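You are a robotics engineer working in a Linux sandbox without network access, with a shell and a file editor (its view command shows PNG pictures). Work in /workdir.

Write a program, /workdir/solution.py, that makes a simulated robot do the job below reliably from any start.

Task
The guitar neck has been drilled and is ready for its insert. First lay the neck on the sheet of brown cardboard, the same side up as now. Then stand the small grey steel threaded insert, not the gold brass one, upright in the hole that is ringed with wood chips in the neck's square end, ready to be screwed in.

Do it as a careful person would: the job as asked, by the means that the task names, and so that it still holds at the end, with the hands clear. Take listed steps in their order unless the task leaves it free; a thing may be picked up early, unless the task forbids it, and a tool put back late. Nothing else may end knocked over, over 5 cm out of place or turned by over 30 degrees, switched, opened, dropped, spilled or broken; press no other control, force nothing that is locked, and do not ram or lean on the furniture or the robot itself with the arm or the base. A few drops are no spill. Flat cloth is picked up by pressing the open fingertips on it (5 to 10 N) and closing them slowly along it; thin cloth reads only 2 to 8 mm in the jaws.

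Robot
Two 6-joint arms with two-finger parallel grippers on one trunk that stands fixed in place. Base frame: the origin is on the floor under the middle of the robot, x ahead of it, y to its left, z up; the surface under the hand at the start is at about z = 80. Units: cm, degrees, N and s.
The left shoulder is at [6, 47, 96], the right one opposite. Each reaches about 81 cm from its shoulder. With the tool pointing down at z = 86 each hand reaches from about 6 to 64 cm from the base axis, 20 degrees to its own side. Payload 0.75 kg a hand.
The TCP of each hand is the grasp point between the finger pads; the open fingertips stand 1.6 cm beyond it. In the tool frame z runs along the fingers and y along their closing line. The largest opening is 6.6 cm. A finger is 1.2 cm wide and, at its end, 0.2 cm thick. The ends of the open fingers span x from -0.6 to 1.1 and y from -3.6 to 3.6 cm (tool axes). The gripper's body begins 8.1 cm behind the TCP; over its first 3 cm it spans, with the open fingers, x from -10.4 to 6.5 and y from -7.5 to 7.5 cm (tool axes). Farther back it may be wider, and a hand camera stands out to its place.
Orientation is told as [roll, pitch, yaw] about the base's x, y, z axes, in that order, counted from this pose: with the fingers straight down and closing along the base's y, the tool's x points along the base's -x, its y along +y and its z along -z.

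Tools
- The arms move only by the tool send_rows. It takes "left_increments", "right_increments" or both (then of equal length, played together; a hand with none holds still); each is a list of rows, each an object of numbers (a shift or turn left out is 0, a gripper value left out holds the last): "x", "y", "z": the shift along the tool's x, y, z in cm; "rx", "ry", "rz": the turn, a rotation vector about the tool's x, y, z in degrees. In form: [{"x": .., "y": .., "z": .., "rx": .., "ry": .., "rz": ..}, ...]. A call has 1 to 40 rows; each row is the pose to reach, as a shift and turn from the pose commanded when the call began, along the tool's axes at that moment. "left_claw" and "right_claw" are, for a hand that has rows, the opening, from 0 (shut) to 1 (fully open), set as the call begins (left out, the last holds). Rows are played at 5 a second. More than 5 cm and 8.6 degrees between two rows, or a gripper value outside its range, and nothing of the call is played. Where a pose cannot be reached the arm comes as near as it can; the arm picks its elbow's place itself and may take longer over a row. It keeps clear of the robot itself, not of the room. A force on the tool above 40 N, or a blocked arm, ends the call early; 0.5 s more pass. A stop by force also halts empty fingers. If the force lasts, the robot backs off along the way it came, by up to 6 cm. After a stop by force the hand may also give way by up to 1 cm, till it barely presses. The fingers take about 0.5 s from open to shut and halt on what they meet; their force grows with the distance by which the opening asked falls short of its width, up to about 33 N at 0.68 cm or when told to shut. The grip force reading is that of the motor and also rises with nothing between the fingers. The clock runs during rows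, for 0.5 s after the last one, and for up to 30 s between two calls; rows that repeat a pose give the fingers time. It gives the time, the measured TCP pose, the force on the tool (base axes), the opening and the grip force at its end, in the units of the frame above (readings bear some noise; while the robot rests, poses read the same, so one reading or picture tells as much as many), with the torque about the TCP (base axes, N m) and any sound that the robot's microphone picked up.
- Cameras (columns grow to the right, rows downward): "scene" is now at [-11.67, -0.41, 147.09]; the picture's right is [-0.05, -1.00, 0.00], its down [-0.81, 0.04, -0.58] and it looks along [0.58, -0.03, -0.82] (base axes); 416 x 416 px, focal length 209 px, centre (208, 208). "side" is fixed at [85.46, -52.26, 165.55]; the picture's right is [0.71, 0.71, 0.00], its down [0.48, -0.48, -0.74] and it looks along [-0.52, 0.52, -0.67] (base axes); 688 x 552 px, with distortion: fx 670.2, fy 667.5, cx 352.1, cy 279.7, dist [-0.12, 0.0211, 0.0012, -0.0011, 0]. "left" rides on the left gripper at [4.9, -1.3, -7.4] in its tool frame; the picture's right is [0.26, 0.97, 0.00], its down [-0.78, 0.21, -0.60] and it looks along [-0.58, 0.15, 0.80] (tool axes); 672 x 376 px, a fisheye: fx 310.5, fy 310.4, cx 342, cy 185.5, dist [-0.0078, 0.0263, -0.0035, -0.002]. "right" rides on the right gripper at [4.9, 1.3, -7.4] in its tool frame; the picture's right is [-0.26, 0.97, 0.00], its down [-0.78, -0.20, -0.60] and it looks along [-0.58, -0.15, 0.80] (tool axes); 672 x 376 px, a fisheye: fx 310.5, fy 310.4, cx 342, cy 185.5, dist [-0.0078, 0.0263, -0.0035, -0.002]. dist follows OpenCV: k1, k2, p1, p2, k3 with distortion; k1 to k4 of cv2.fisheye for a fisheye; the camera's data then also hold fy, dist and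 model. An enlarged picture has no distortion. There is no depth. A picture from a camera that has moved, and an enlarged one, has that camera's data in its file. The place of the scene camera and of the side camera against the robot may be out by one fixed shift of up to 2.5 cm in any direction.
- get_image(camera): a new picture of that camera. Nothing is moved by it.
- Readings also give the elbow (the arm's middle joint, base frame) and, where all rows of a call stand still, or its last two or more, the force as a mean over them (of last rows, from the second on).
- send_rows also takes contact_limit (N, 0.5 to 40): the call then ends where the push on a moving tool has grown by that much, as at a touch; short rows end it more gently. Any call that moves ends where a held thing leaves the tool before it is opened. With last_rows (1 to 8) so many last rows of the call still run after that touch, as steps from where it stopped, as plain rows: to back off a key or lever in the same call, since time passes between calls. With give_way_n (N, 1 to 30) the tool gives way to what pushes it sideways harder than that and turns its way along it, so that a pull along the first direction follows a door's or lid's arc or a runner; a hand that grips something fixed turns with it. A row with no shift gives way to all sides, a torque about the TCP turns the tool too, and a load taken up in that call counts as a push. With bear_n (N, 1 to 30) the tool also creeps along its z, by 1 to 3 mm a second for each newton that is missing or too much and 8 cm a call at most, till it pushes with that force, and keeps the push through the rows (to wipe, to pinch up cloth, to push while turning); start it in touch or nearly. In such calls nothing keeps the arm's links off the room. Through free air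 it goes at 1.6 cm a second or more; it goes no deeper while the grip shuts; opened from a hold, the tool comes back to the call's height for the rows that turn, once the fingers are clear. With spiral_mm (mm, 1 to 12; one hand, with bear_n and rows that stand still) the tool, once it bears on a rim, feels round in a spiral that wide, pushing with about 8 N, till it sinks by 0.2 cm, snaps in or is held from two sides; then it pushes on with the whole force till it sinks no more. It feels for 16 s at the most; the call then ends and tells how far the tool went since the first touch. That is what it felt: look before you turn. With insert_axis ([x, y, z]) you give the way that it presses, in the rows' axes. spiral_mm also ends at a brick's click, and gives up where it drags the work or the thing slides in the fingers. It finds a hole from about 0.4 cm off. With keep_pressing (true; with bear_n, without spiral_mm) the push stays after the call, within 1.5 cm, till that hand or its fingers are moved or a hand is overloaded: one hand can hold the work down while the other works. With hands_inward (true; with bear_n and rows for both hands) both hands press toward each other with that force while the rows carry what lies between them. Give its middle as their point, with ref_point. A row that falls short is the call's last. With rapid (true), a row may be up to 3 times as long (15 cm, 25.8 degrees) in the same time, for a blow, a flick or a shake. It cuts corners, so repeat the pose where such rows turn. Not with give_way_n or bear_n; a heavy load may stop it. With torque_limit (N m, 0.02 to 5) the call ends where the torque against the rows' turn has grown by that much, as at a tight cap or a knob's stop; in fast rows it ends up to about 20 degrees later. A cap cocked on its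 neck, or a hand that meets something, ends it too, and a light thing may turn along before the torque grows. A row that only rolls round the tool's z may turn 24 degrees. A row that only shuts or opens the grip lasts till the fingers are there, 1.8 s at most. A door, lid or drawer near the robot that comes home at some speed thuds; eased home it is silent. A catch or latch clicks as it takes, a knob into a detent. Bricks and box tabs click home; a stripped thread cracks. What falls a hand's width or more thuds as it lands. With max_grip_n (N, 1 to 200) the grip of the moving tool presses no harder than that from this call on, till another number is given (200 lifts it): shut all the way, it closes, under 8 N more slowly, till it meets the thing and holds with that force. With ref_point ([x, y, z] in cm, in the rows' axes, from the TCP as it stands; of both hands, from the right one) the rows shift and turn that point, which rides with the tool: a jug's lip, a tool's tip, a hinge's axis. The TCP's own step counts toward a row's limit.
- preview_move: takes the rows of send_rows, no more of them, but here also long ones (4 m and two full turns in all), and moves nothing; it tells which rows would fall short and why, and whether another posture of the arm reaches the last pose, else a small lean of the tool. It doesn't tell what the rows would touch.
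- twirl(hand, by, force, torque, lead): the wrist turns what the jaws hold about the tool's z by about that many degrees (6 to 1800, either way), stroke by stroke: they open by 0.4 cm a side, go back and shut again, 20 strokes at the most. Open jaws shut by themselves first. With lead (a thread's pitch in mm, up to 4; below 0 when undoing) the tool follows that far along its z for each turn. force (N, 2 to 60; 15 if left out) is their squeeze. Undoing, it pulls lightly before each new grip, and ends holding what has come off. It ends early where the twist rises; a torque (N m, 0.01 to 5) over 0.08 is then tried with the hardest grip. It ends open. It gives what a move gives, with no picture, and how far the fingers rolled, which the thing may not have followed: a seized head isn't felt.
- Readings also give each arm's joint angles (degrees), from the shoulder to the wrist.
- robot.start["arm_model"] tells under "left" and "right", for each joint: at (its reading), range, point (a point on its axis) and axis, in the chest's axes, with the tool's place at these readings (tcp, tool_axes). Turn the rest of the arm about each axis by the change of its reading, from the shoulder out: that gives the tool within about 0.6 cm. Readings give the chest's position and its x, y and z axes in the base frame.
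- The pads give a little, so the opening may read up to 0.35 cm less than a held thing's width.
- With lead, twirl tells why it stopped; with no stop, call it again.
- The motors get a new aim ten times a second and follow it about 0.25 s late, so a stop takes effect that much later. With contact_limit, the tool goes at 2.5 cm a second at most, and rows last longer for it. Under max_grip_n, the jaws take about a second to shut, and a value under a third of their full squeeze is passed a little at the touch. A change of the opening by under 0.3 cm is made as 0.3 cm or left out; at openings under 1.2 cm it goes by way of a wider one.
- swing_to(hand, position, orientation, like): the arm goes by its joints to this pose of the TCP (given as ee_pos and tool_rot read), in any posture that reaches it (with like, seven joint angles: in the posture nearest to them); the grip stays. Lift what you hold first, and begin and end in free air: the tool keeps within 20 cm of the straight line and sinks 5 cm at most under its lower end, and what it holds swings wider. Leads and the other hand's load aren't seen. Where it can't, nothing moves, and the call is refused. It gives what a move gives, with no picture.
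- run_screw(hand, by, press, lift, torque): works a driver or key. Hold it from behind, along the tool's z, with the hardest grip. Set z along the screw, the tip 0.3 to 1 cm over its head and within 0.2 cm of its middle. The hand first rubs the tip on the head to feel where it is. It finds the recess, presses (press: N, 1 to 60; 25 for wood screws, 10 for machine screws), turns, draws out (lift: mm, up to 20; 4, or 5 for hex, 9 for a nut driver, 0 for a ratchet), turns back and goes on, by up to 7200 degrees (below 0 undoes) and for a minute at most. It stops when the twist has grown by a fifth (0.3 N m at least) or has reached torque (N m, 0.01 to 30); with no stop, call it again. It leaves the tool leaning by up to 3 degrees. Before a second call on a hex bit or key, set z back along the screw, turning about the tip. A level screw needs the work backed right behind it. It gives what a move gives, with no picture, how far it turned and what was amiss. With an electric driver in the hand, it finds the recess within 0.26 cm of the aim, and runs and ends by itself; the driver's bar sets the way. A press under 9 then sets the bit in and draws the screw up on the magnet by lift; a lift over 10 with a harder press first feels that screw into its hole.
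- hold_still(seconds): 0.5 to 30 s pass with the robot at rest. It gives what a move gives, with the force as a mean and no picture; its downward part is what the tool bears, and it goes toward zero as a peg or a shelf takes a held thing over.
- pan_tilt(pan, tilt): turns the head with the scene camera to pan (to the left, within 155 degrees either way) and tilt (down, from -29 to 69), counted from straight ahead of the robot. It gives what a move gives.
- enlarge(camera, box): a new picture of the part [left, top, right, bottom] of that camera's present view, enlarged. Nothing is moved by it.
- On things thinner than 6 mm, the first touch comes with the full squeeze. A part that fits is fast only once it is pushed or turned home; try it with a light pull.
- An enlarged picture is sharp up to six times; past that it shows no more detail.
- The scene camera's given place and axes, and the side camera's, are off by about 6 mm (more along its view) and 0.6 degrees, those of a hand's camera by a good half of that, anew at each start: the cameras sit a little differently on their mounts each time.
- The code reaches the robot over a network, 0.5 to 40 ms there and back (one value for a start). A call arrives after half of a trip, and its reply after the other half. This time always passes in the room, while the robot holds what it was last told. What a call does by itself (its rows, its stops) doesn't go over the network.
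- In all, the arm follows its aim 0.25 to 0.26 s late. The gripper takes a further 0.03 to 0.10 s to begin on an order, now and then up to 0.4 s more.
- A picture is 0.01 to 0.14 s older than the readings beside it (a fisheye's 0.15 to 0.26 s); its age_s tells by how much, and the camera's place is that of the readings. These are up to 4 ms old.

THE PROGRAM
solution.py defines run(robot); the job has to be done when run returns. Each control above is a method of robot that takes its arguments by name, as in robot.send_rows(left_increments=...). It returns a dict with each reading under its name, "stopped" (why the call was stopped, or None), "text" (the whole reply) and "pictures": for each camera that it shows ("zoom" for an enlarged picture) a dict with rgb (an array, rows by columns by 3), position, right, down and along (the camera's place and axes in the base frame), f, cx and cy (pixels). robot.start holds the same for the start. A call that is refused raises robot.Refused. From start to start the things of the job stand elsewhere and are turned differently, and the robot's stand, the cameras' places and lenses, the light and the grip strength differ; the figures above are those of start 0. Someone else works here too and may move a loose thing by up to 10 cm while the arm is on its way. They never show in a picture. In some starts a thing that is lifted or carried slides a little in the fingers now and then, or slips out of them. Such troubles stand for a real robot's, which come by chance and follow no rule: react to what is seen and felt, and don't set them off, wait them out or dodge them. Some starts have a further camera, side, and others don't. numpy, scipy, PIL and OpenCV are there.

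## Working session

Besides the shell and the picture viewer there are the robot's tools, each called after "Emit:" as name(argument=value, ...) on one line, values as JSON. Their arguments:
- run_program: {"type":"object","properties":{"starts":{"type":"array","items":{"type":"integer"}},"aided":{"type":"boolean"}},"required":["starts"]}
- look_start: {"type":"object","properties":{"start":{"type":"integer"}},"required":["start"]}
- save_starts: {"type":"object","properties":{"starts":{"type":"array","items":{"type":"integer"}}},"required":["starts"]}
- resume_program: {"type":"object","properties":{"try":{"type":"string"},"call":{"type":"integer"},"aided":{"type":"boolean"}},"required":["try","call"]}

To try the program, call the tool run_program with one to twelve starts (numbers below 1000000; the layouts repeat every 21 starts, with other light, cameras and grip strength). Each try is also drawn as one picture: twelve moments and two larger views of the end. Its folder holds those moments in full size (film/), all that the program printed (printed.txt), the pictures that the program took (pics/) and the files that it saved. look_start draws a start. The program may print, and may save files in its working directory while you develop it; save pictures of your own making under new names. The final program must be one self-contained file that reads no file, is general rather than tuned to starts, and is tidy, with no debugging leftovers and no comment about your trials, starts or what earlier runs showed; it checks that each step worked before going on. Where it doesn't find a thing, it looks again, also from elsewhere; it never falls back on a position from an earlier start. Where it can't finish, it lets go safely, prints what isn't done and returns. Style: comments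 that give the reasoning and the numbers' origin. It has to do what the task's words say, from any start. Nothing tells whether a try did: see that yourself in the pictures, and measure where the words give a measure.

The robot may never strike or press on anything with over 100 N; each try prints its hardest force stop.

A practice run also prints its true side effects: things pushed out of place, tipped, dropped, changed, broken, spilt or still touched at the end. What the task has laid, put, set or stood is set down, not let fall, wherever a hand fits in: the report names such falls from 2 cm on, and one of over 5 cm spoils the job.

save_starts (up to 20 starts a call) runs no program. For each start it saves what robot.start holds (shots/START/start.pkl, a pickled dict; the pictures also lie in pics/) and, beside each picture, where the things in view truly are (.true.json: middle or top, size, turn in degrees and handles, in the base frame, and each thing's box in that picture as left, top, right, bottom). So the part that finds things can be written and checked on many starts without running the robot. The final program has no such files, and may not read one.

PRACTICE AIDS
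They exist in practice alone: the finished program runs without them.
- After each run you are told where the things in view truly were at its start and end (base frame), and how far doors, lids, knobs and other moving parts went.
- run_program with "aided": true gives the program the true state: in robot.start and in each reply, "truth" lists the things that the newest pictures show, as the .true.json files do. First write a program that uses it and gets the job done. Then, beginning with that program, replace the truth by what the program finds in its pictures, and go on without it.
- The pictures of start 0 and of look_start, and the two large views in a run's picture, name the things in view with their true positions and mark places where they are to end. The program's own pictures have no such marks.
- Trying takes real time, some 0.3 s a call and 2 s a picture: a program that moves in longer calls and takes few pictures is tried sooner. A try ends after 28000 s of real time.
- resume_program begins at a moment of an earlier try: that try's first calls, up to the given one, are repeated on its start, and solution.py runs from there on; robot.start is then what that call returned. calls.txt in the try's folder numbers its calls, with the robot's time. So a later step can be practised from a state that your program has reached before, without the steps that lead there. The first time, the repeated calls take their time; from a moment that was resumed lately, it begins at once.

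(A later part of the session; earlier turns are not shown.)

```bash
cd /workdir; wc -l src/*; cat src/60_insert.py
```

```text
  247 src/10_geo.py
  195 src/20_map.py
   93 src/30_reg.py
  161 src/35_tips.py
  393 src/40_arm.py
  177 src/50_neck.py
  359 src/60_insert.py
   68 src/70_main.py
   25 src/dbg.py
 1718 total


# ---------------------------------------------------------------- step 2: the insert

PINCH_OPENING = 3.0                     # 0.9 of room on either side of the insert
PINCH_FORCE = 20                        # firm for a few grams of steel, and shut gently
SOCKET_FIT, HOLE_FIT = 0.68, 0.2        # true fits rate about 0.85 and 0.45, false ones 0.5 and 0.1
CLOSE_UP = 1.9                          # the radius that an enlarged picture shows in full detail
# The edges of the fingers at that opening, and the camera's lower corners, in tool axes.
HULL = np.array([[x, side * y, TIP[2] - back] for back in np.arange(0, 8, 0.7) for side in (-1, 1)
                 for x in (-0.1 - 0.22 * back, 0.95 + 0.2 * back)
                 for y in (0.6, PINCH_OPENING / 2 + 0.2 + 0.42 * back)]
                + [[6.5, y, -8.1] for y in np.arange(-3.5, 3.6, 1)])


def on_neck(foot):
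    return foot[2] > (SHEET_Z + NECK_TOP) / 2


def pinch_tip(foot, axes):
    """The pads' middle, 0.4 behind the tips, meets the insert 0.9 over its foot.

    That keeps the tips' lower corner 0.3 off the ground at any lean.
    """
    return foot + 0.9 * UP + 0.4 * axes[:, 2]


def pinch_cost(hand, survey, foot, axes):
    """How awkward a pinch is, in posture and in room for the fingers; over 10 it is doubtful."""
    tip = pinch_tip(foot, axes)
    span, points = hand.span(tip, axes), tip + (HULL - TIP) @ axes.T
    posture = 0.3 * over(span, EASY_SPAN) ** 2 + 10 * over(span, MAX_SPAN)
    posture += over(MIN_BEND, hand.bend(tip, axes))
    if on_neck(foot):                               # nothing else is as high
        return posture
    obstacles = [(outside_neck(survey.neck, points), NECK_TOP)]
    if survey.brass is not None:
        beside = norm(points[:, :2] - survey.brass[:2]) - INSERT_RADIUS
        obstacles.append((beside, SHEET_Z + INSERT_HEIGHT))
    room = min(np.maximum(beside, points[:, 2] - top).min() for beside, top in obstacles)
    return posture + 14 * over(0.8, room)


def best_pinch(hand, survey, foot, lean, swerves):
    """The least awkward pinch at this lean: cost and axes. In line with the arm is best."""
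    toward = heading(foot - hand.shoulder)
    choices = [(0.03 * abs(swerve), leaning(toward + swerve, lean)) for swerve in swerves]
    return cheapest((extra + pinch_cost(hand, survey, foot, axes), axes) for extra, axes in choices)


def direct_routes(survey, setter, hole):
    """Trips to the hole: cost, hand, its axes at either end, target. A lean of 18 sees best."""
    for lean in range(12, 31, 2):
        cost, first = best_pinch(setter, survey, survey.steel, lean, range(-90, 91, 15))
        more, last = best_pinch(setter, survey, hole, lean, [0])
        yield cost + more + 0.06 * abs(lean - 18), setter, first, last, hole


def staged_routes(rig, survey, setter, hole):
    """Trips with either hand to level places from which the setter can take the insert on."""
    sheet, steel = survey.sheet, survey.steel
    spots = (sheet.origin + grid((-26, -33), (15, 33.1), 1.5)).reshape(-1, 2)
    spots = spots[(np.abs(inside_sheet(sheet, spots)) > 2) & (outside_neck(survey.neck, spots) > 3)]
    spots = at_height(spots, surface_z(sheet, spots))
    onward = np.array([min(best_pinch(setter, survey, spot, lean, [0])[0] + 0.1 * (lean - 20)
                           for lean in (20, 28)) for spot in spots])
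    # Short ways are better, and the sheet is better than the bench in front of it.
    onward += 0.08 * norm(spots - steel) + 0.04 * norm(spots - hole) + 2 * (spots[:, 2] < SHEET_Z)
    # The hand swerves to the same side at both ends, or its wrist would straighten on the way.
    for hand, side in itertools.product(rig.hands, (-1, 1)):
        pinches = {lean: best_pinch(hand, survey, steel, lean, side * np.arange(0, 91, 15))
                   for lean in range(12, 57, 2)}
        lean = min(pinches, key=lambda lean: pinches[lean][0] + 0.12 * lean)
        cost, first = pinches[lean]
        for i in np.argsort(onward)[:400]:
            more, last = best_pinch(hand, survey, spots[i], lean, side * np.array([0, 30, 45]))
            yield cost + more + onward[i] + 0.03 * lean, hand, first, last, spots[i]


def plan_insert(rig, survey):
    """The hand, its axes at either end, and where the insert goes next.

    The insert stays upright only if the hand leans alike at both ends, and from more than
    about 30 degrees the chips hide the hole. One that needs more is first fetched nearer.
    """
    hole = at_height(survey.neck.origin, NECK_TOP)
    setter = min(rig.hands, key=lambda hand: norm(hole - hand.shoulder))
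    best = cheapest(direct_routes(survey, setter, hole))
    log('direct', best[0], np.degrees(np.arccos(-best[2][2, 2])))
    if best[0] > 3.5:                               # about what a second trip costs
        routes = [best] if best[0] < 10 else []
        best = cheapest([*routes, *staged_routes(rig, survey, setter, hole)])
        log('staged', best[0], best[1].name, np.degrees(np.arccos(-best[2][2, 2])), best[4])
    if best[0] > 40:                                # the arm would be all but straight
        raise Trouble("no hand can reach the steel insert")
    return best[1:]


def see_insert(hand, foot, axis, reach, view=None):
    """The foot and the axis of the insert that is within reach of here."""
    top = foot + INSERT_HEIGHT * axis
    view = view or hand.close_look(top, max(CLOSE_UP, reach + 0.8))
    if unit(view.pos - top) @ axis < 0.2:           # past 78 degrees its top is too thin to fit
        return foot, axis
    for tilt in (0, 15, -15, 30, -30):              # in the jaws it can only tip about their line
        tipped = turn(tilt * hand.axes[:, 1]) @ axis
        found, found_axis, rating = find_socket(view, top, reach, tipped)
        log('socket', found - top, np.degrees(found_axis[:2]), round(float(rating), 2), tilt)
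        dump('socket', view, top, reach, tipped, found, found_axis, rating)
        # A false fit would hardly be just where the insert is expected, so there less will do.
        as_expected = norm(found - top) < 0.3 and tilt_of(tipping(axis).T @ found_axis) < 5
        if rating > SOCKET_FIT - 0.2 * as_expected:
            return found - INSERT_HEIGHT * found_axis, found_axis
    raise Trouble("the steel insert is not where it was expected")


class Pinch:
    """The insert in one hand's fingers."""

    def __init__(self, hand, survey):
        self.hand, self.rig, self.survey = hand, hand.rig, survey
        self.foot = self.axis = None                # in tool axes, from the fingertips

    def holding(self):
        """Whether the opening is the insert's width, less the 0.1 that the pads give."""
        return abs(self.hand.read("opening") - (2 * INSERT_RADIUS - 0.1)) < 0.25

    def held(self):
        tip, axes = self.hand.pose()
        return tip + axes @ self.foot, axes @ self.axis

    def measure(self, view=None):
        """See how the insert sits in the fingers, where it may slide at any time."""
        foot, axis = see_insert(self.hand, *self.held(), 0.7, view)
        tip, axes = self.hand.pose()
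        self.foot, self.axis = (foot - tip) @ axes, axis @ axes
        log('held', self.foot, tilt_of(axis))
        return foot, axis

    def pose_for(self, foot, axes=None):
        axes = self.hand.axes if axes is None else axes
        return foot - axes @ self.foot, axes

    def take(self, foot, axes):
        """Come down on an insert that stands upright, looking on the way."""
        hand, tip = self.hand, pinch_tip(foot, axes)
        hand.grip(PINCH_OPENING)
        hand.rise(tip[2] + 9)
        hand.move(tip + 9 * UP - 1.5 * at_height(axes[:, 2], 0.0), axes, step=4)
        for height, reach in ((4, 2.2), (1.6, 0.7)):
            hand.move(tip + height * UP, step=1.2)
            found, axis = see_insert(hand, foot, UP, reach)
            if tilt_of(axis) > 12:                  # twice what the hand's readings may be off
                raise Trouble("the steel insert does not stand upright")
            # It is a landmark for this posture, and a plumb line unless it perches on the hole.
            perched = on_neck(foot) and tilt_of(axis) > 4
            hand.true_up(found, foot, np.eye(3) if perched else tipping(axis).T)
        hand.move(tip + 0.7 * UP, step=0.3)
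        self.close(*see_insert(hand, foot, UP, 0.7))

    def close(self, foot, axis):
        hand = self.hand
        hand.move(pinch_tip(foot, hand.axes), step=0.3)
        self.rig.relax([hand])
        hand.grip(0, PINCH_FORCE)
        if not self.holding():
            raise Trouble("the fingers missed the steel insert")
        tip, axes = hand.pose()
        self.foot, self.axis = (foot - tip) @ axes * [1, 0, 1], axis @ axes     # the jaws centre it
        self.measure()

    def carry(self, foot, axes):
        """Only 1.4 over what is on the way, so that it has little to fall."""
        hand, survey, start = self.hand, self.survey, self.held()[0]
        line, floor = np.linspace(start, foot, 60), SHEET_Z
        if outside_neck(survey.neck, line).min() < 3.5:
            floor = NECK_TOP
        elif survey.brass is not None and norm(line[:, :2] - survey.brass[:2]).min() < 4:
            floor = SHEET_Z + INSERT_HEIGHT
        height = max(floor + 1.4, foot[2])
        hand.move(*self.pose_for(at_height(start, height)), step=0.5)
        swing = axes @ hand.axes.T
        hand.move(*self.pose_for(at_height(foot, height), axes), step=1.5)
        # What the readings are off by comes from the arm's joints, and turns with the arm.
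        hand.twist = swing @ hand.twist @ swing.T
        if height > foot[2] + 0.3:
            hand.move(*self.pose_for(foot, axes), step=0.5)

    def straighten(self):
        """Where the insert has tipped in the jaws, tip the hand the other way."""
        foot, axis = self.held()
        if tilt_of(axis) > 2.5:
            self.hand.move(*self.pose_for(foot, tipping(axis).T @ self.hand.pose()[1]))

    def above(self, place, height):
        """Go to a height on the way down to a place, and tell by how much that was missed.

        The way slants a little toward the arm, so that the elbow keeps folding: a joint that
        stops or turns back sticks in its friction, and the hand ends 0.1 to 0.3 aside.
        """
        ahead = unit(at_height(place - self.hand.shoulder, 0.0))
        goal = place + height * UP + 0.15 * max(height, 0) * ahead
        self.hand.move(*self.pose_for(goal), step=0.25)
        return self.held()[0] - goal

    def lower(self, place):
        """Down in short steps till the ground holds the insert back."""
        for height in (0.6, -0.1, -0.4, -0.8):
            if self.above(place, height)[2] > 0.13 and height < 0:
                break

    def set_down(self, place):
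        insist(lambda: self.lower(place))
        self.let_go()

    def put_back(self, foot, axes):
        """After a trouble, take the insert back to where it stood; failing that, straight down."""
        if norm((self.held()[0] - foot)[:2]) > 1.5:
            with contextlib.suppress(Trouble):
                self.carry(foot + 1.4 * UP, axes)
        here, survey = self.held()[0], self.survey
        ground = NECK_TOP if outside_neck(survey.neck, here) < 0 else surface_z(survey.sheet, here)
        self.set_down(at_height(here, ground))

    def let_go(self):
        """Open, and see how the insert stands."""
        foot, _ = self.held()
        self.rig.release({self.hand: PINCH_OPENING})
        self.foot = self.axis = None
        return see_insert(self.hand, foot, UP, 0.7)

    def sight_hole(self, hole, reach):
        """The hole and the held insert in one picture, so that the camera's errors cancel."""
        foot, axis = self.held()
        view = self.hand.close_look((hole + foot + INSERT_HEIGHT * axis) / 2, 1.8 + reach)
        foot, axis = self.measure(view)
        found, shown = find_hole(view, view.relevel(hole, NECK_TOP), reach,
                                 foot + INSERT_HEIGHT / 2 * axis)
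        dump('hole', view, hole, reach, found, shown, self.held()[0])
        log('hole', found, found - hole, round(float(shown), 2))
        return found if shown > HOLE_FIT else None

    def brush(self, hole, radius):
        """Sweep loose chips off the hole's rim with the insert's foot, just clear of the wood."""
        self.above(hole, 0.4)
        circle = hole + 0.4 * UP + ring(radius, 16)
        self.rig.follow({self.hand: [self.pose_for(spot) for spot in circle]})
        log('brush', self.held()[0] - hole); tell(self.rig, 'brush')

    def aim_at(self, hole, reach):
        """Sight the hole from higher and lower till two close looks agree within 0.1.

        From under 1.6 the insert hides the hole. While it isn't found, the search widens
        to what the map may be off by, and the chips are swept aside in growing circles.
        """
        last, blanks = None, 0
        for height in (2.2, 1.7, 2.1, 1.6, 2.5, 1.8, 2.5, 1.8, 2.2, 1.7):
            self.above(hole, height)
            found = self.sight_hole(hole, reach)
            if found is not None:
                if last is not None and norm((found - last)[:2]) < 0.1:
                    return (found + last) / 2
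                last = found if reach < 1 else None     # a wide look is too coarse to count
                hole, reach = found, 0.4
            elif last is None:
                reach, blanks = 2.2, blanks + 1
                if blanks in (2, 4, 6):
                    self.brush(hole, 0.15 * blanks)
            self.straighten()
        raise Trouble("the hole is not to be seen")

    def seat(self, hole):
        """Steer the insert into the hole's mouth, and return where its foot stands.

        The mouth centres it from up to 0.15 off. It is brought just down to the wood and no
        farther: pressing would bend the wrist outward and drag the neck along. Friction ends
        each move some 0.07 off, so the descent is repeated till one ends near enough,
        allowing for the mean miss so far.
        """
        misses = [np.zeros(3)] * 2                  # so that the first few don't count in full
        for attempt in range(14):
            hole = self.aim_at(hole, 0.4 if attempt else 2.2)
            tell(self.rig, 'over')
            for height in (0.7, 0.05):
                misses.append(self.above(hole - at_height(np.mean(misses, 0), 0.0), height))
                log('down', height, self.held()[0] - hole)
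            miss = self.held()[0] - hole
            if norm(miss[:2]) < 0.09 + 0.005 * attempt and miss[2] < 0.25 + 0.03 * attempt:
                foot, axis = self.let_go()
                log('RESULT', foot - hole, tilt_of(axis)); tell(self.rig, 'open')
                # From 0.2 off it perches on the rim, about 7 degrees askew.
                if norm((foot - hole)[:2]) < 0.16 and tilt_of(axis) < 3:
                    return foot
                self.close(foot, axis)
            self.hand.move(*self.pose_for(self.held()[0] + 1.2 * UP), step=0.3)
        raise Trouble("the insert would not seat")


def move_insert(rig, survey):
    """Take the steel insert to the hole, or first nearer. Once seated: its place on the neck."""
    hand, first, last, target = plan_insert(rig, survey)
    for other in set(rig.hands) - {hand}:
        other.park()
    pinch, general = Pinch(hand, survey), (hand.twist, hand.offset)
    try:
        pinch.take(survey.steel, first)
        tell(rig, 'taken')
        if on_neck(target):
            pinch.carry(target + 2.2 * UP, last)
            return survey.neck.local(pinch.seat(target))
        pinch.carry(target + 1.4 * UP, last)
        pinch.measure()
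        pinch.straighten()
        pinch.set_down(target)
        return None
    except Trouble:
        log('TROUBLE in hand', hand.read('opening')); tell(rig, 'trouble')
        if pinch.foot is not None and pinch.holding():
            pinch.put_back(survey.steel, first)
        raise
    finally:
        hand.twist, hand.offset = general           # the insert was a landmark only for this trip
        if hand.shut:
            rig.release({hand: PINCH_OPENING})
        tip, axes = hand.pose()
        hand.move(tip + 3 * UP, axes, step=0.5)


def lookout(hand, spot):
    """The steepest pose in reach that shows a spot, 14 beyond the fingertips and clear of them."""
    for lean in range(0, 46, 5):
        axes = leaning(-15 * hand.side, lean)
        tip = spot - 14 * axes[:, 2]
        if hand.span(tip, axes) < EASY_SPAN + 2:
            return tip, axes
    return None


def search_by_hand(rig, survey):
    """Where the head doesn't see the steel insert, look from above: behind the neck, then wider."""
    line = survey.neck.world([[along, 0] for along in range(53)])
    for behind, hand in itertools.product((3, -7, 13), rig.hands):
        spot = line[np.argmin(np.abs(line[:, 1] - survey.sheet.origin[1] - 15 * hand.side))]
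        spot = at_height(spot + [behind, 0], SHEET_Z)
        pose = lookout(hand, spot)
        if pose is None:
            continue
        hand.grip(FULL_OPENING)
        hand.move(*pose, step=4)
        close = Survey([hand.locate(survey)])
        close.sheet, close.neck = survey.sheet, survey.neck
        for foot in close.find_inserts()[0]:
            log('candidate', foot)
            if norm(foot - spot) < 22:              # farther off, the socket is too small to fit
                with contextlib.suppress(Trouble):
                    see_insert(hand, foot, UP, 1.2)
                    return foot
        hand.park()
    raise Trouble("the steel insert is not to be seen")
```

```bash
cd /workdir; cat src/35_tips.py
```

```text
# ---------------------------------------------------------------- outlines in a hand's picture

def slopes(image, sigma):
    """As complex numbers. A blurred step's slope is its height over 2.5 sigma; that is undone."""
    rows, cols = np.gradient(blur(image, sigma), axis=(0, 1))
    return (cols + 1j * rows) * (2.5 * sigma)


class Edges:
    """Rates how well outlines in space lie on the dark-to-light steps of a picture."""

    def __init__(self, view, field):
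        self.view, self.field = view, np.dstack([field.real, field.imag])

    def rate(self, outlines):
        """From -1 to 1, for lines that run anticlockwise round something dark."""
        uv = self.view.project(outlines)
        middle = ((uv[..., 1:, :] + uv[..., :-1, :]) / 2).astype(np.float32)
        flat = middle.reshape(-1, *middle.shape[-2:])
        field = cv2.remap(self.field, flat, None, cv2.INTER_LINEAR).reshape(middle.shape)
        return self.match(field @ [1, 1j], unit(np.diff(uv, axis=-2)) @ [1j, -1]).mean(-1)

    @staticmethod
    def match(slope, outward):
        return np.tanh((slope / outward).real)


class Borders(Edges):
    """Likewise for steps either way and in any colour, faint ones counting as much as strong."""

    def __init__(self, view, sigma):
        # Opposite slopes have the same square. Steps under 0.05 are the camera's grain.
        square = (slopes(np.log(view.rgb + np.float32(8)), sigma) ** 2).mean(-1)
        strongest = cv2.dilate(np.abs(square), disc(round(2 * sigma)))
        super().__init__(view, square / (strongest + 0.05 ** 2))

    @staticmethod
    def match(slope, outward):
        return (slope / outward ** 2).real


def divided(corners, pieces):
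    """A line through corners with so many pieces to each side."""
    at = np.linspace(0, len(corners) - 1, (len(corners) - 1) * pieces + 1)
    return np.stack([np.interp(at, range(len(corners)), c) for c in np.transpose(corners)], -1)


def ring(radius, sides):
    angles = np.linspace(0, 2 * np.pi, sides + 1)
    return radius * np.stack([np.cos(angles), np.sin(angles), 0 * angles], -1)


def climb(rate, start, scales):
    """The nearest best fit, and its rating."""
    simplex = np.vstack([np.zeros(len(start)), np.eye(len(start))])
    fit = minimize(lambda x: -rate(start + x * scales), simplex[0], method="Nelder-Mead",
                   options={"initial_simplex": simplex, "xatol": 0.02, "fatol": 1e-4})
    return start + fit.x * scales, -fit.fun


def sight_axes(view, point):
    """Across, across, and along the line of sight to a point, as rows."""
    along = unit(point - view.pos)
    across = unit(np.cross(view.axes[:, 1], along))
    return np.array([across, np.cross(along, across), along])


def likely_shifts(rate, sight, reach):
    """The few shifts across the line of sight that rate best."""
    shifts = grid((-reach, -reach), (reach, reach), 0.025) @ sight[:2]
    ratings = np.array([rate(row[:, None]) for row in shifts], np.float32)
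    return [shifts[index] for index in peaks(ratings, 9, -1)[:4]]


def find_socket(view, guess, reach, axis):
    """The insert's round top face with its hexagon: centre, axis, and how well they fit.

    Their known size gives the distance, and their foreshortening gives the tilt. The hexagon's
    darkness only helps to find it: a lit wall inside would make it seem smaller and farther.
    """
    sight, tipped = sight_axes(view, guess), tipping(axis)
    # A slanting view squeezes the face, and needs finer edges.
    scale = view.pixels_per_cm(guess) * max(-sight[2] @ axis, 0.2) ** 0.5
    dark = Edges(view, slopes(brightness(view.rgb), 0.035 * scale) / 0.3)
    rough, middling, fine = (Borders(view, max(width * scale, 1.2)) for width in (0.025, 0.015, 0))
    face = np.array([divided(ring(SOCKET_FLATS / np.sqrt(3), 6), 10), ring(FACE_RADIUS, 60)])
    # Till its spin is known, the hexagon is a circle of its mean radius.
    inner, outer = (guess + ring(r, 18) @ tipped.T for r in (0.53 * SOCKET_FLATS, FACE_RADIUS))

    def rate_roughly(socket, rim):
        return dark.rate(socket) + (rough.rate(socket) + rough.rate(rim)) / 2

    # A fit x is the shift along the three sight axes, the hexagon's spin, and two tilts.
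    def axes(x):
        return tipped @ turn([x[4], x[5], 0]) @ turn(x[3] * UP)

    def outlines(x):
        return guess + x[:3] @ sight + face @ axes(x).T

    stages = (lambda x: rate_roughly(*outlines(x)), lambda x: middling.rate(outlines(x)).mean(),
              lambda x: fine.rate(outlines(x)).mean())
    fits = []
    for shift in likely_shifts(lambda by: rate_roughly(inner + by, outer + by), sight, reach):
        x = max((np.r_[sight @ shift, spin, 0, 0] for spin in range(0, 60, 6)), key=stages[0])
        for halvings, rate in enumerate(stages):
            x, rating = climb(rate, x, np.array([0.02, 0.02, 0.4, 4, 3, 3]) / 2 ** halvings)
        # Seen edge on, the face would fit any straight line.
        sound = abs(x[2]) < 1.5 + reach and norm(x[4:]) < 25 and -sight[2] @ axes(x) @ UP > 0.15
        fits.append((rating * sound, x))
    rating, x = max(fits, key=lambda fit: fit[0])
    return guess + x[:3] @ sight, axes(x) @ UP, rating


def fit_rim(view, middle):
    """The middle of the hole's mouth near a place, and what part of its rim shows between chips.

    The rim's known size gives its distance; the less of it shows, the more the given height
    counts, which is good to about 0.25.
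    """
    spokes, radii = ring(1, 120)[1:, None], HOLE_RADIUS + np.arange(-0.2, 0.2, 0.002)[:, None]
    # In red against blue, wood reads about 0.5 and chips 0.9 more; warm light raises both.
    chips = view.sample(middle + spokes * (radii + HOLE_RADIUS))[0]
    too_red, height = max(0.75, np.median(ratio(chips, 0, 2)) - 0.5), middle[2]

    def misses(x, pixels):
        return norm(view.on_level(pixels, x[2]) - x) - HOLE_RADIUS

    def residuals(x, pixels, width):
        return np.r_[misses(x, pixels) / width, (x[2] - height) / 0.25]

    for width in (0.04, 0.015, 0.008):
        points = middle + spokes * radii
        rgb = cv2.GaussianBlur(view.sample(points)[0], (25, 1), 4)
        light, red = brightness(rgb), ratio(rgb, 0, 2)
        rise = np.gradient(rgb[..., 2], axis=1) * (np.abs(radii[:, 0] - HOLE_RADIUS) < 3 * width)
        spoke, at = np.arange(len(spokes)), rise.argmax(1).clip(20, len(radii) - 21)
        inner, outer = (spoke, at - 20), (spoke, at + 20)
        # On the true rim bare wood meets the shaded wall, or the dark depth of the hole.
        contrast = light[outer] - light[inner]
        clean = (red[outer] < too_red) & (contrast > np.where(red[inner] < too_red, 0.3, 1.2))
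        if clean.sum() < 12:
            return middle, 0
        pixels = view.project(points[spoke, at][clean])
        middle = least_squares(residuals, middle, loss="cauchy", args=(pixels, width)).x
    return middle, np.sum(np.abs(misses(middle, pixels)) < 0.015) / len(spokes)


def find_hole(view, guess, reach, insert):
    """The best rim near a guess, other than the round outlines of the insert at these points."""
    # Only bare wood is bright in blue, not chips.
    blue = np.log(view.rgb[..., 2] + np.float32(25))
    edges = Edges(view, slopes(blue, 0.03 * view.pixels_per_cm(guess)) / 0.4)
    circle = guess + ring(HOLE_RADIUS, 36)
    shifts = likely_shifts(lambda by: edges.rate(circle + by), sight_axes(view, guess), reach)
    rims = [fit_rim(view, view.relevel(guess + shift, guess[2])) for shift in shifts]
    # A rim that comes out much nearer or farther than the neck's top is of another size.
    sound = [(middle, shown) for middle, shown in rims if abs(middle[2] - guess[2]) < 0.6
             and norm(np.cross(insert - view.pos, unit(middle - view.pos))).min() > INSERT_RADIUS]
    return max(sound, key=lambda rim: rim[1], default=(guess, 0))
```

```bash
cd /workdir; cat src/40_arm.py src/70_main.py src/dbg.py; cat mk.sh
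```

```text
# ---------------------------------------------------------------- the arms

# The fingers, in tool axes, from the gripper's data and from the hand cameras' view of them.
TIP = np.array([0.4, 0.0, 1.7])         # the middle of the fingertips' end
TIP_OUTLINE = np.array([[-0.32, 0, 0.7], [-0.1, 0, 1.7], [0.92, 0, 1.7], [0.95, 0.11, 1.7],
                        [1.29, 0.81, 0]])       # one fingertip, with y counted from its pad
FULL_OPENING = 6.6
# From the arm model: the wrist lies 20 behind the TCP, and at most 60.6 from the shoulder.
WRIST_TO_TCP, FULL_SPAN = 20.0, 60.6
# The straighter the arm, the more force its joints' friction reads as: near the 40 N stop at 58.
EASY_SPAN, MAX_SPAN = 54.0, 57.0
MIN_BEND = 13                           # for the wrist: twice what the readings may be off by
JOINTS = [0, 1, 3, 4, 5, 6]             # of the seven readings; the third never turns
ROW_LENGTH, ROW_ANGLE, ROWS = 4.8, 8.3, 39      # just under what send_rows takes


class Hand:
    """One arm, moved in the map's frame by the place of its fingertips and the tool's axes."""

    def __init__(self, rig, name, side):
        self.rig, self.name, self.side = rig, name, side
        start = rig.robot.start
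        model, chest = start["arm_model"][name], np.array(start["chest position"])
        self.zero = np.array(model["at"])[JOINTS]
        self.pivots = np.array(model["point"])[JOINTS] + chest
        self.spindles = unit(np.array(model["axis"])[JOINTS])
        self.home = np.array(model["tcp"]) + chest, nearest_rotation(np.array(model["tool_axes"]).T)
        self.shoulder = self.pivots[1]
        self.first = self.reading()
        self.aim = self.first                       # the pose that the robot was last told
        self.axes = self.first[1]                   # the tool's axes that were last wanted
        self.shut = False                           # whether the fingers may be holding something
        self.way = np.ones(6)                       # the way each joint last turned
        self.twist, self.offset = np.eye(3), np.zeros(3)    # from the readings to the map
        self.mount = None                           # how far the camera sits from where it reads

    # -- readings

    def read(self, key):
        return self.rig.reply[f"{self.name}_{key}"]

    def reading(self):
        rotation = Rotation.from_euler("xyz", self.read("tool_rot"), degrees=True)
        return np.array(self.read("ee_pos")), rotation.as_matrix() @ DOWN

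    def pose(self):
        tcp, axes = self.reading()
        axes = self.twist @ axes
        return tcp + self.offset + axes @ TIP, axes

    def tip(self):
        return self.pose()[0]

    def as_read(self, tip, axes):
        return tip - axes @ TIP - self.offset, self.twist.T @ axes

    def joints(self):
        return self.inverse(*self.reading(), np.array(self.read("joint angles"))[JOINTS])

    # -- kinematics

    def forward(self, angles):
        """The TCP, the tool's axes and the Jacobian at these joint angles."""
        rotation, shift, spindles, pivots = np.eye(3), np.zeros(3), [], []
        for spindle, pivot, angle in zip(self.spindles, self.pivots, angles - self.zero):
            spindles.append(rotation @ spindle)
            pivots.append(rotation @ pivot + shift)
            own = turn(spindle * angle)
            shift, rotation = shift + rotation @ (pivot - own @ pivot), rotation @ own
        tcp = rotation @ self.home[0] + shift
        jacobian = np.hstack([np.radians(np.cross(spindles, tcp - pivots)), spindles]).T
        return tcp, rotation @ self.home[1], jacobian

    def inverse(self, tcp, axes, angles):
        """The joint angles for a pose, by damped Newton steps from these."""
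        for _ in range(60):
            now, now_axes, jacobian = self.forward(angles)
            miss = np.r_[tcp - now, rotvec(axes @ now_axes.T)]
            if np.abs(miss).max() < 1e-3:
                break
            step = np.linalg.solve(jacobian.T @ jacobian + 1e-5 * np.eye(6), jacobian.T @ miss)
            angles = angles + step * min(1, 15 / np.abs(step).max())
        return angles

    def wrist(self, tip, axes):
        return tip - axes @ (TIP + [0, 0, WRIST_TO_TCP]) - self.offset

    def span(self, tip, axes):
        return norm(self.wrist(tip, axes) - self.shoulder)

    def bend(self, tip, axes):
        """How far the fingers point below the forearm's line, plus half of how far beside it.

        In line with it two joints coincide and moves fall short; above it the wrist flips over.
        Upper arm and forearm are equally long, so the elbow stands over the middle of the span.
        """
        line = self.wrist(tip, axes) - self.shoulder
        slope = np.arcsin(unit(line)[2]) - np.arccos(min(norm(line) / FULL_SPAN, 1))
        level = unit(at_height(line, 0.0))
        below, beside = np.sin(slope) * level - np.cos(slope) * UP, np.cross(UP, level)
        return np.degrees(axes[:, 2] @ below + 0.5 * abs(axes[:, 2] @ beside))

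    def lag(self, angles):
        """How far each joint rests from its command: a fit of readings against commands.

        Friction holds a joint back whichever way it went, and the arm's weight adds to
        that where shoulder and elbow have been lifting.
        """
        tcp, axes, _ = self.forward(angles)
        lever = norm((tcp - WRIST_TO_TCP * axes[:, 2] - self.shoulder)[:2])
        rising = np.array([-0.17, 0.018 * lever - 0.65, -0.02, -0.14, -0.18, -0.1])
        falling = np.array([0.13, 0.049 * lever + 0.26, 0.87, 0.12, 0.29, 0.12])
        return (rising + falling + self.way * (rising - falling)) / 2

    def aims_for(self, path):
        """The poses to command so that the soft arm follows a path of (tip, axes)."""
        angles = self.joints()
        stuck, aims = angles, []
        for tip, axes in path:
            angles = self.inverse(*self.as_read(tip, axes), angles)
            # Smaller turns than these aren't worth reversing a joint through its friction.
            turning = np.abs(angles - stuck) > [0.03, 0.08, 0.12, 0.08, 0.08, 0.1]
            self.way = np.where(turning, np.sign(angles - stuck), self.way)
            stuck = np.where(turning, angles, stuck)
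            aims.append(self.forward(angles - self.lag(angles))[:2])
        return aims

    def take_stop(self, relaxed):
        """Infer the command from where the arm has got to. Relaxed, it only bears its weight."""
        self.way, angles = self.way * (not relaxed), self.joints()
        self.aim, self.axes = self.forward(angles - self.lag(angles))[:2], self.pose()[1]

    # -- moves

    def move(self, tip, axes=None, step=2.5):
        self.rig.move({self: (tip, self.axes if axes is None else axes)}, step)

    def grip(self, opening, force=200):
        self.rig.grip({self: opening}, force)

    def rise(self, height):
        """Straight up, and toward the shoulder as far as a stretched arm needs."""
        tip, axes = self.pose()
        if tip[2] < height - 0.5:
            tip = at_height(tip, height)
            excess = over(self.span(tip, axes), MAX_SPAN - 0.5)
            self.move(tip - excess * unit(at_height(tip - self.shoulder, 0.0)), axes, step=1.5)

    def park(self):
        """Up and to the side, out of the head camera's view of the work, and never with a load."""
        if self.shut:
            self.rig.release({self: FULL_OPENING})
        self.rise(BENCH_Z + 14)                     # a swing may sink by 5
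        place = np.array([27.0, 48.0 * self.side, 110.0])
        if norm(self.aim[0] - place) > 0.01:
            before = self.joints()
            reply = self.rig.call("swing_to", hand=self.name, position=place.tolist(),
                                  orientation=[0, 0, 0])
            self.aim, self.axes, self.way = (place, DOWN), DOWN, np.sign(self.joints() - before)
            self.rig.check(reply, [self])

    # -- the hand's camera

    def look(self):
        self.rig.call("hold_still", seconds=0.5)    # a fisheye picture is up to 0.26 s old
        return self.rig.picture(self.name)

    def on_map(self, view):
        """A view from the hand's present pose, with all that is known of its errors taken out."""
        tcp, axes = self.reading()
        return view.moved(tcp, axes @ self.mount, np.eye(3)).moved(tcp, self.offset, self.twist)

    def close_look(self, point, radius):
        """An enlarged picture round a point; the first picture tells how the camera rides."""
        (tcp, axes), (first_tcp, first_axes) = self.reading(), self.first
        whole = View(self.rig.robot.start["pictures"][self.name])
        whole = self.on_map(whole.moved(first_tcp, tcp - first_tcp, axes @ first_axes.T))
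        return self.on_map(View(self.rig.enlarge(self.name, whole, point, radius)))

    def true_up(self, seen, known, twist):
        """Correct the hand's pose by a landmark, which was seen at one place but is at another."""
        tcp = self.reading()[0] + self.offset
        self.twist = twist @ self.twist
        self.offset = self.offset + known - tcp - twist @ (seen - tcp)

    def find_mount(self, picture):
        """Shift the camera in the tool's frame till it sees both fingertips where they are."""
        view, (tcp, axes) = View(picture), self.reading()
        edges = Edges(view, slopes(brightness(view.rgb), 1.0) / 0.8)
        outline = divided(TIP_OUTLINE + [0, self.read("opening") / 2, 0], 8)
        fingers = np.array([outline[::-1], outline * [1, -1, 1]])

        def rate(shifts):
            return edges.rate(tcp + (fingers - shifts[..., None, None, :]) @ axes.T).min(-1)

        # A mount is off by some 0.3 cm; 1 cm covers it.
        across = grid((-1, -1), (1, 1), 0.04).reshape(-1, 2)
        layers = (at_height(across, z) for z in np.arange(-1.2, 1.21, 0.1))
        shift = max((layer[np.argmax(rate(layer))] for layer in layers), key=rate)
        shift, rating = climb(rate, shift, np.array([0.02, 0.02, 0.05]))
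        log(self.name, 'seat', shift, round(float(rating), 2))
        if rating < 0.42:                           # under half of a sharp outline
            raise Trouble(f"the {self.name} camera does not show its fingertips clearly")
        self.mount = shift

    def locate(self, survey, picture=None, wide=False):
        """Match a picture to the map and correct the hand's pose by it. Returns the view."""
        view = self.on_map(View(picture or self.look()))
        tcp = self.reading()[0] + self.offset
        # At first the hand may be 6 degrees out and the map 3 cm; later only what posture adds.
        tilts, margin = ((-5, -2.5, 0, 2.5, 5), 5.5) if wide else ((-2, 0, 2), 2.0)
        true, score = match_to_map(survey, view, tcp, tilts, margin)
        twist = true.axes @ view.axes.T
        shift = true.pos - tcp - twist @ (view.pos - tcp)
        log(self.name, 'locate', round(float(score), 2), rotvec(twist), shift)
        if score < 0.3 or norm(shift) > margin + 1 or norm(rotvec(twist)) > 2.5 * max(tilts) + 1:
            raise Trouble(f"the {self.name} hand's picture does not match the map")
        self.twist, self.offset = twist @ self.twist, self.offset + shift
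        return true


def between(a, b, part):
    """The pose that lies this part of the way from pose a to pose b."""
    return a[0] + part * (b[0] - a[0]), turn(part * rotvec(b[1] @ a[1].T)) @ a[1]


def in_steps(legs, length, angle):
    """For each hand's leg (from pose, to pose), equally many steps, none over these limits."""
    count = 1 + int(max(max(norm(b[0] - a[0]) / length, norm(rotvec(b[1] @ a[1].T)) / angle)
                        for a, b in legs.values()))
    return {hand: [between(*leg, (i + 1) / count) for i in range(count)]
            for hand, leg in legs.items()}


class Rig:
    """The robot: its latest readings, its two hands and its head camera."""

    def __init__(self, robot):
        self.robot, self.reply = robot, robot.start
        self.hands = Hand(self, "left", 1), Hand(self, "right", -1)
        self.gazes = [(0, 50), (12, 48), (-12, 52)]     # the head's pan and tilt, tried in turn
        self.head_drop = None                           # how much lower the head is than it reads

    def call(self, control, **arguments):
        try:
            reply = getattr(self.robot, control)(**arguments)
        except self.robot.Refused as refusal:
            raise Trouble(f"{control} was refused: {refusal}") from None
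        if "left_ee_pos" in reply:
            self.reply = reply
        return reply

    def picture(self, camera):
        return self.call("get_image", camera=camera)["pictures"][camera]

    def enlarge(self, camera, view, point, radius):
        """A close picture of what lies within a radius of a point."""
        size = np.array(view.rgb.shape[1::-1])
        half = min(int(radius * view.pixels_per_cm(point)), size.min() // 2 - 1)
        middle = np.clip(np.round(view.project(point)), half, size - half)
        box = [int(edge) for edge in np.r_[middle - half, middle + half]]
        return self.call("enlarge", camera=camera, box=box)["pictures"]["zoom"]

    # -- moves, for one hand or for both together

    def play(self, aims, **options):
        for hand, line in aims.items():
            tcp, axes = hand.aim
            rows = [np.r_[(p - tcp) @ axes, rotvec(axes.T @ a)].tolist() for p, a in line]
            options[f"{hand.name}_increments"] = [dict(zip(("x", "y", "z", "rx", "ry", "rz"), row))
                                                  for row in rows]
        reply = self.call("send_rows", **options)
        for hand, line in aims.items():
            hand.aim = line[-1]
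        self.check(reply, aims)

    def check(self, reply, hands):
        """A row that falls short ends a call just as a stop does, but only the text tells so.

        A little short will do, since every step goes on from where the hand is read to be.
        """
        stop = reply["stopped"]
        if stop or "out of reach" in reply["text"]:
            log('STOP', stop, [(h.name, h.tip(), h.read('opening'), h.read('joint angles')) for h in hands], [k + str(v) for k, v in reply.items() if 'reach' in k])
            wanted = {hand: hand.aim for hand in hands}
            for hand in hands:
                hand.take_stop(relaxed=bool(stop))
            near = all(norm(hand.aim[0] - tcp) < 1.5 and norm(rotvec(hand.aim[1] @ axes.T)) < 3
                       for hand, (tcp, axes) in wanted.items())
            if stop or not near:
                raise Trouble(f"a move was cut short: {stop or 'a pose was out of reach'}")

    def follow(self, paths):
        """Play paths of equal length, one for each moving hand."""
        corners = {hand: [hand.aim, *hand.aims_for(path)] for hand, path in paths.items()}
        aims = {hand: [] for hand in paths}
        for legs in zip(*map(itertools.pairwise, corners.values())):
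            for hand, steps in in_steps(dict(zip(paths, legs)), ROW_LENGTH, ROW_ANGLE).items():
                aims[hand] += steps
        for hand, path in paths.items():
            hand.axes = path[-1][1]
        while any(aims.values()):
            # The last row is played twice, so that the arm has settled when it is read.
            self.play({hand: line[:ROWS] + line[:ROWS][-1:] for hand, line in aims.items()})
            aims = {hand: line[ROWS:] for hand, line in aims.items()}
        for hand, path in paths.items():
            log('  ', hand.name, 'at', hand.tip(), 'miss', hand.tip() - path[-1][0], rotvec(hand.pose()[1] @ hand.axes.T), 'F', hand.read('wrist_force'), hand.read('opening'))

    def move(self, goals, step=2.5):
        """Straight lines from where the hands are to (tip, axes), at so many cm a row."""
        legs = {hand: (hand.pose(), goal) for hand, goal in goals.items()}
        self.follow(in_steps(legs, step, 5))

    def relax(self, hands):
        """Stop pressing, so that the hands neither sag nor drag when they let go."""
        for hand in hands:
            hand.way = np.zeros(6)
        self.follow({hand: [hand.pose()] for hand in hands})

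    def grip(self, openings, force=200):
        """Set the fingers, for 1.6 s: under a force limit they take a second, and start late."""
        claws = {f"{hand.name}_claw": opening / FULL_OPENING for hand, opening in openings.items()}
        for hand, opening in openings.items():
            hand.shut |= opening == 0
        self.play({hand: [hand.aim] * 8 for hand in openings}, max_grip_n=force, **claws)
        for hand, opening in openings.items():
            hand.shut = opening == 0
        log('grip', [(hand.name, hand.read('opening'), hand.read('grasp_force'), hand.tip()) for hand in openings])

    def release(self, openings):
        """Open for certain: a stop would leave the fingers halfway."""
        with contextlib.suppress(Trouble):
            self.relax(openings)
        insist(lambda: self.grip(openings))

    # -- the head

    def survey(self):
        """Clear the hands away and map the bench, turning the head till it sees the work."""
        for hand in self.hands:
            hand.park()
        for _ in self.gazes[1:]:
            with contextlib.suppress(Trouble):
                return self.map_bench(*self.gazes[0])
            self.look_elsewhere()
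        return self.map_bench(*self.gazes[0])

    def look_elsewhere(self):
        self.gazes.append(self.gazes.pop(0))

    def head_view(self, picture):
        return View(picture).moved(0, -(self.head_drop or 0) * UP, np.eye(3))

    def map_bench(self, pan, tilt):
        self.call("pan_tilt", pan=pan, tilt=tilt)
        self.call("hold_still", seconds=0.5)
        whole = self.head_view(self.picture("scene"))
        # Tiles 40 cm across have all the detail that the camera gives; turned, it sees one more.
        tiles = [(31, y) for y in (-58, -29, 0, 29, 58)] + [(61, y) for y in (-33, 2, 37)]
        tiles += [(26, 72 * np.sign(pan))] if pan else []
        survey = Survey([self.head_view(self.enlarge("scene", whole, at_height(tile, BENCH_Z), 20))
                         for tile in tiles])
        scale = survey.find_neck(BENCH_Z)
        if self.head_drop is None:
            # The neck's known length tells how high the camera really is.
            self.head_drop = (survey.eye[2] - BENCH_Z - NECK_HEIGHT) * (1 - 1 / scale)
            survey.lower_camera(self.head_drop)
        survey.find_sheet()
        survey.find_neck(surface_z(survey.sheet, survey.neck.world([NECK_MIDDLE, 0])))
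        survey.steel, survey.brass = (next(iter(feet), None) for feet in survey.find_inserts())
        log('survey neck', survey.neck.origin, survey.neck.yaw, 'sheet', survey.sheet.origin, survey.sheet.yaw, 'steel', survey.steel, survey.brass, scale)
        return survey


def calibrate(hand, survey):
    """Over the near corner of the sheet: a light ground for the fingertips, edges for the map."""
    hand.grip(FULL_OPENING)
    for outward, inside, height in ((20, 2, 14), (15, 4, 17), (18, -1, 11)):
        across = SHEET_SIZE[1] / 2 - inside
        spots = survey.sheet.world([[outward * hand.side, way * across] for way in (-1, 1)])
        spot = at_height(spots[np.argmin(spots[:, 0])], SHEET_Z + height)
        try:
            hand.move(spot, leaning(heading(spot - hand.shoulder), 0), step=4)
            picture = hand.look()
            hand.find_mount(picture)
            hand.locate(survey, picture, wide=True)
            return
        except Trouble:
            log('TROUBLE calibrating', hand.name)
            hand.mount = None
    raise Trouble(f"the {hand.name} hand can't find itself on the map")


# ---------------------------------------------------------------- the job

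ROUNDS = 18                             # an untroubled job takes two or three


class Job:
    """What is done so far, as the latest look shows it."""

    def __init__(self, rig):
        self.rig = rig
        self.laid = False               # whether the neck lies on the sheet
        self.seated_at = None           # where on the neck the hand saw the insert stand
        self.steel = self.brass = None  # where the inserts were last seen

    def done(self):
        return self.laid and self.seated_at is not None

    def look(self):
        survey = self.rig.survey()
        tell(self.rig, 'survey')
        self.laid = survey.neck_on_sheet()
        if survey.brass is None:
            survey.brass = self.brass
        self.brass = survey.brass
        if survey.steel is not None:
            self.steel = survey.steel
            # The hand has seen it seated; the head, good to about 1, must find it nowhere else.
            if self.seated_at is not None:
                if norm(survey.neck.local(survey.steel) - self.seated_at) > 1.2:
                    self.seated_at = None
        return survey

    def step(self, survey):
        """Do the first thing that isn't done yet."""
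        for hand in self.rig.hands:
            if hand.mount is None:
                calibrate(hand, survey)
        if not self.laid:
            survey.steel = self.steel   # a neck that hides it must still be laid clear of it
            lay_neck(self.rig, survey)
            return
        if survey.steel is None:
            survey.steel = search_by_hand(self.rig, survey)
        self.seated_at = move_insert(self.rig, survey)


def run(robot):
    """Look, do a step, and look again. Each step lets go by itself; each look parks the hands."""
    job = Job(Rig(robot))
    for rounds_left in range(ROUNDS, -1, -1):
        try:
            survey = job.look()
            if job.done():
                log('DONE')
                return
            if rounds_left:
                job.step(survey)
        except Trouble as trouble:
            print(f"Looking again: {trouble}.")
            log('TROUBLE', trouble); tell(job.rig, 'trouble')
            job.rig.look_elsewhere()
    log('FAILED')
    if not job.laid:
        print("Not done: the neck does not lie on the cardboard.")
    if job.seated_at is None:
        print("Not done: the steel insert does not stand in the hole.")


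import pickle
np.set_printoptions(precision=2, suppress=True, linewidth=200)
LOG = []
OUT = open('log.txt', 'w')
def log(*a): print(*a, file=OUT, flush=True)
DUMP = []
def dump(*a): DUMP.append([vars(x).copy() if isinstance(x, View) else x for x in a])
def keep(rig, tag, picture):
    LOG.append(dict(tag=tag, pic=picture, r={k: v for k, v in rig.reply.items() if k not in ('pictures', 'text')},
                    cal={h.name: (h.twist.copy(), h.offset.copy(), h.mount) for h in rig.hands}))
    return picture
def save(): pickle.dump(LOG, open('log.pkl', 'wb'))
def tell(rig, tag):
    if 'truth' in rig.robot.start:
        T = {}
        for c in (['scene'] if tag in ('survey', 'end', 'trouble') else []) + [h.name for h in rig.hands if h.read('opening') < 4]:
            T.update({t['name']: t for t in rig.robot.get_image(camera=c)['truth']})
        log('TRUTH', tag, [(t['name'].split()[0], t.get('centre', t.get('top')), t.get('yaw'), t.get('tilt')) for t in T.values() if t['name'].split()[0] in ('guitar', 'steel', 'brass', 'neck')])
def save():
    pickle.dump(LOG, open('log.pkl', 'wb')); pickle.dump(DUMP, open('dump.pkl', 'wb'))
_picture, _enlarge = Rig.picture, Rig.enlarge
Rig.picture = lambda self, camera: keep(self, camera, _picture(self, camera))
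Rig.enlarge = lambda self, camera, *a: keep(self, camera + '_zoom', _enlarge(self, camera, *a))
#!/bin/bash
cat src/[1-7]*.py src/dbg.py ${1:-dev/m3.py} > solution.py; python3 -m py_compile solution.py
```

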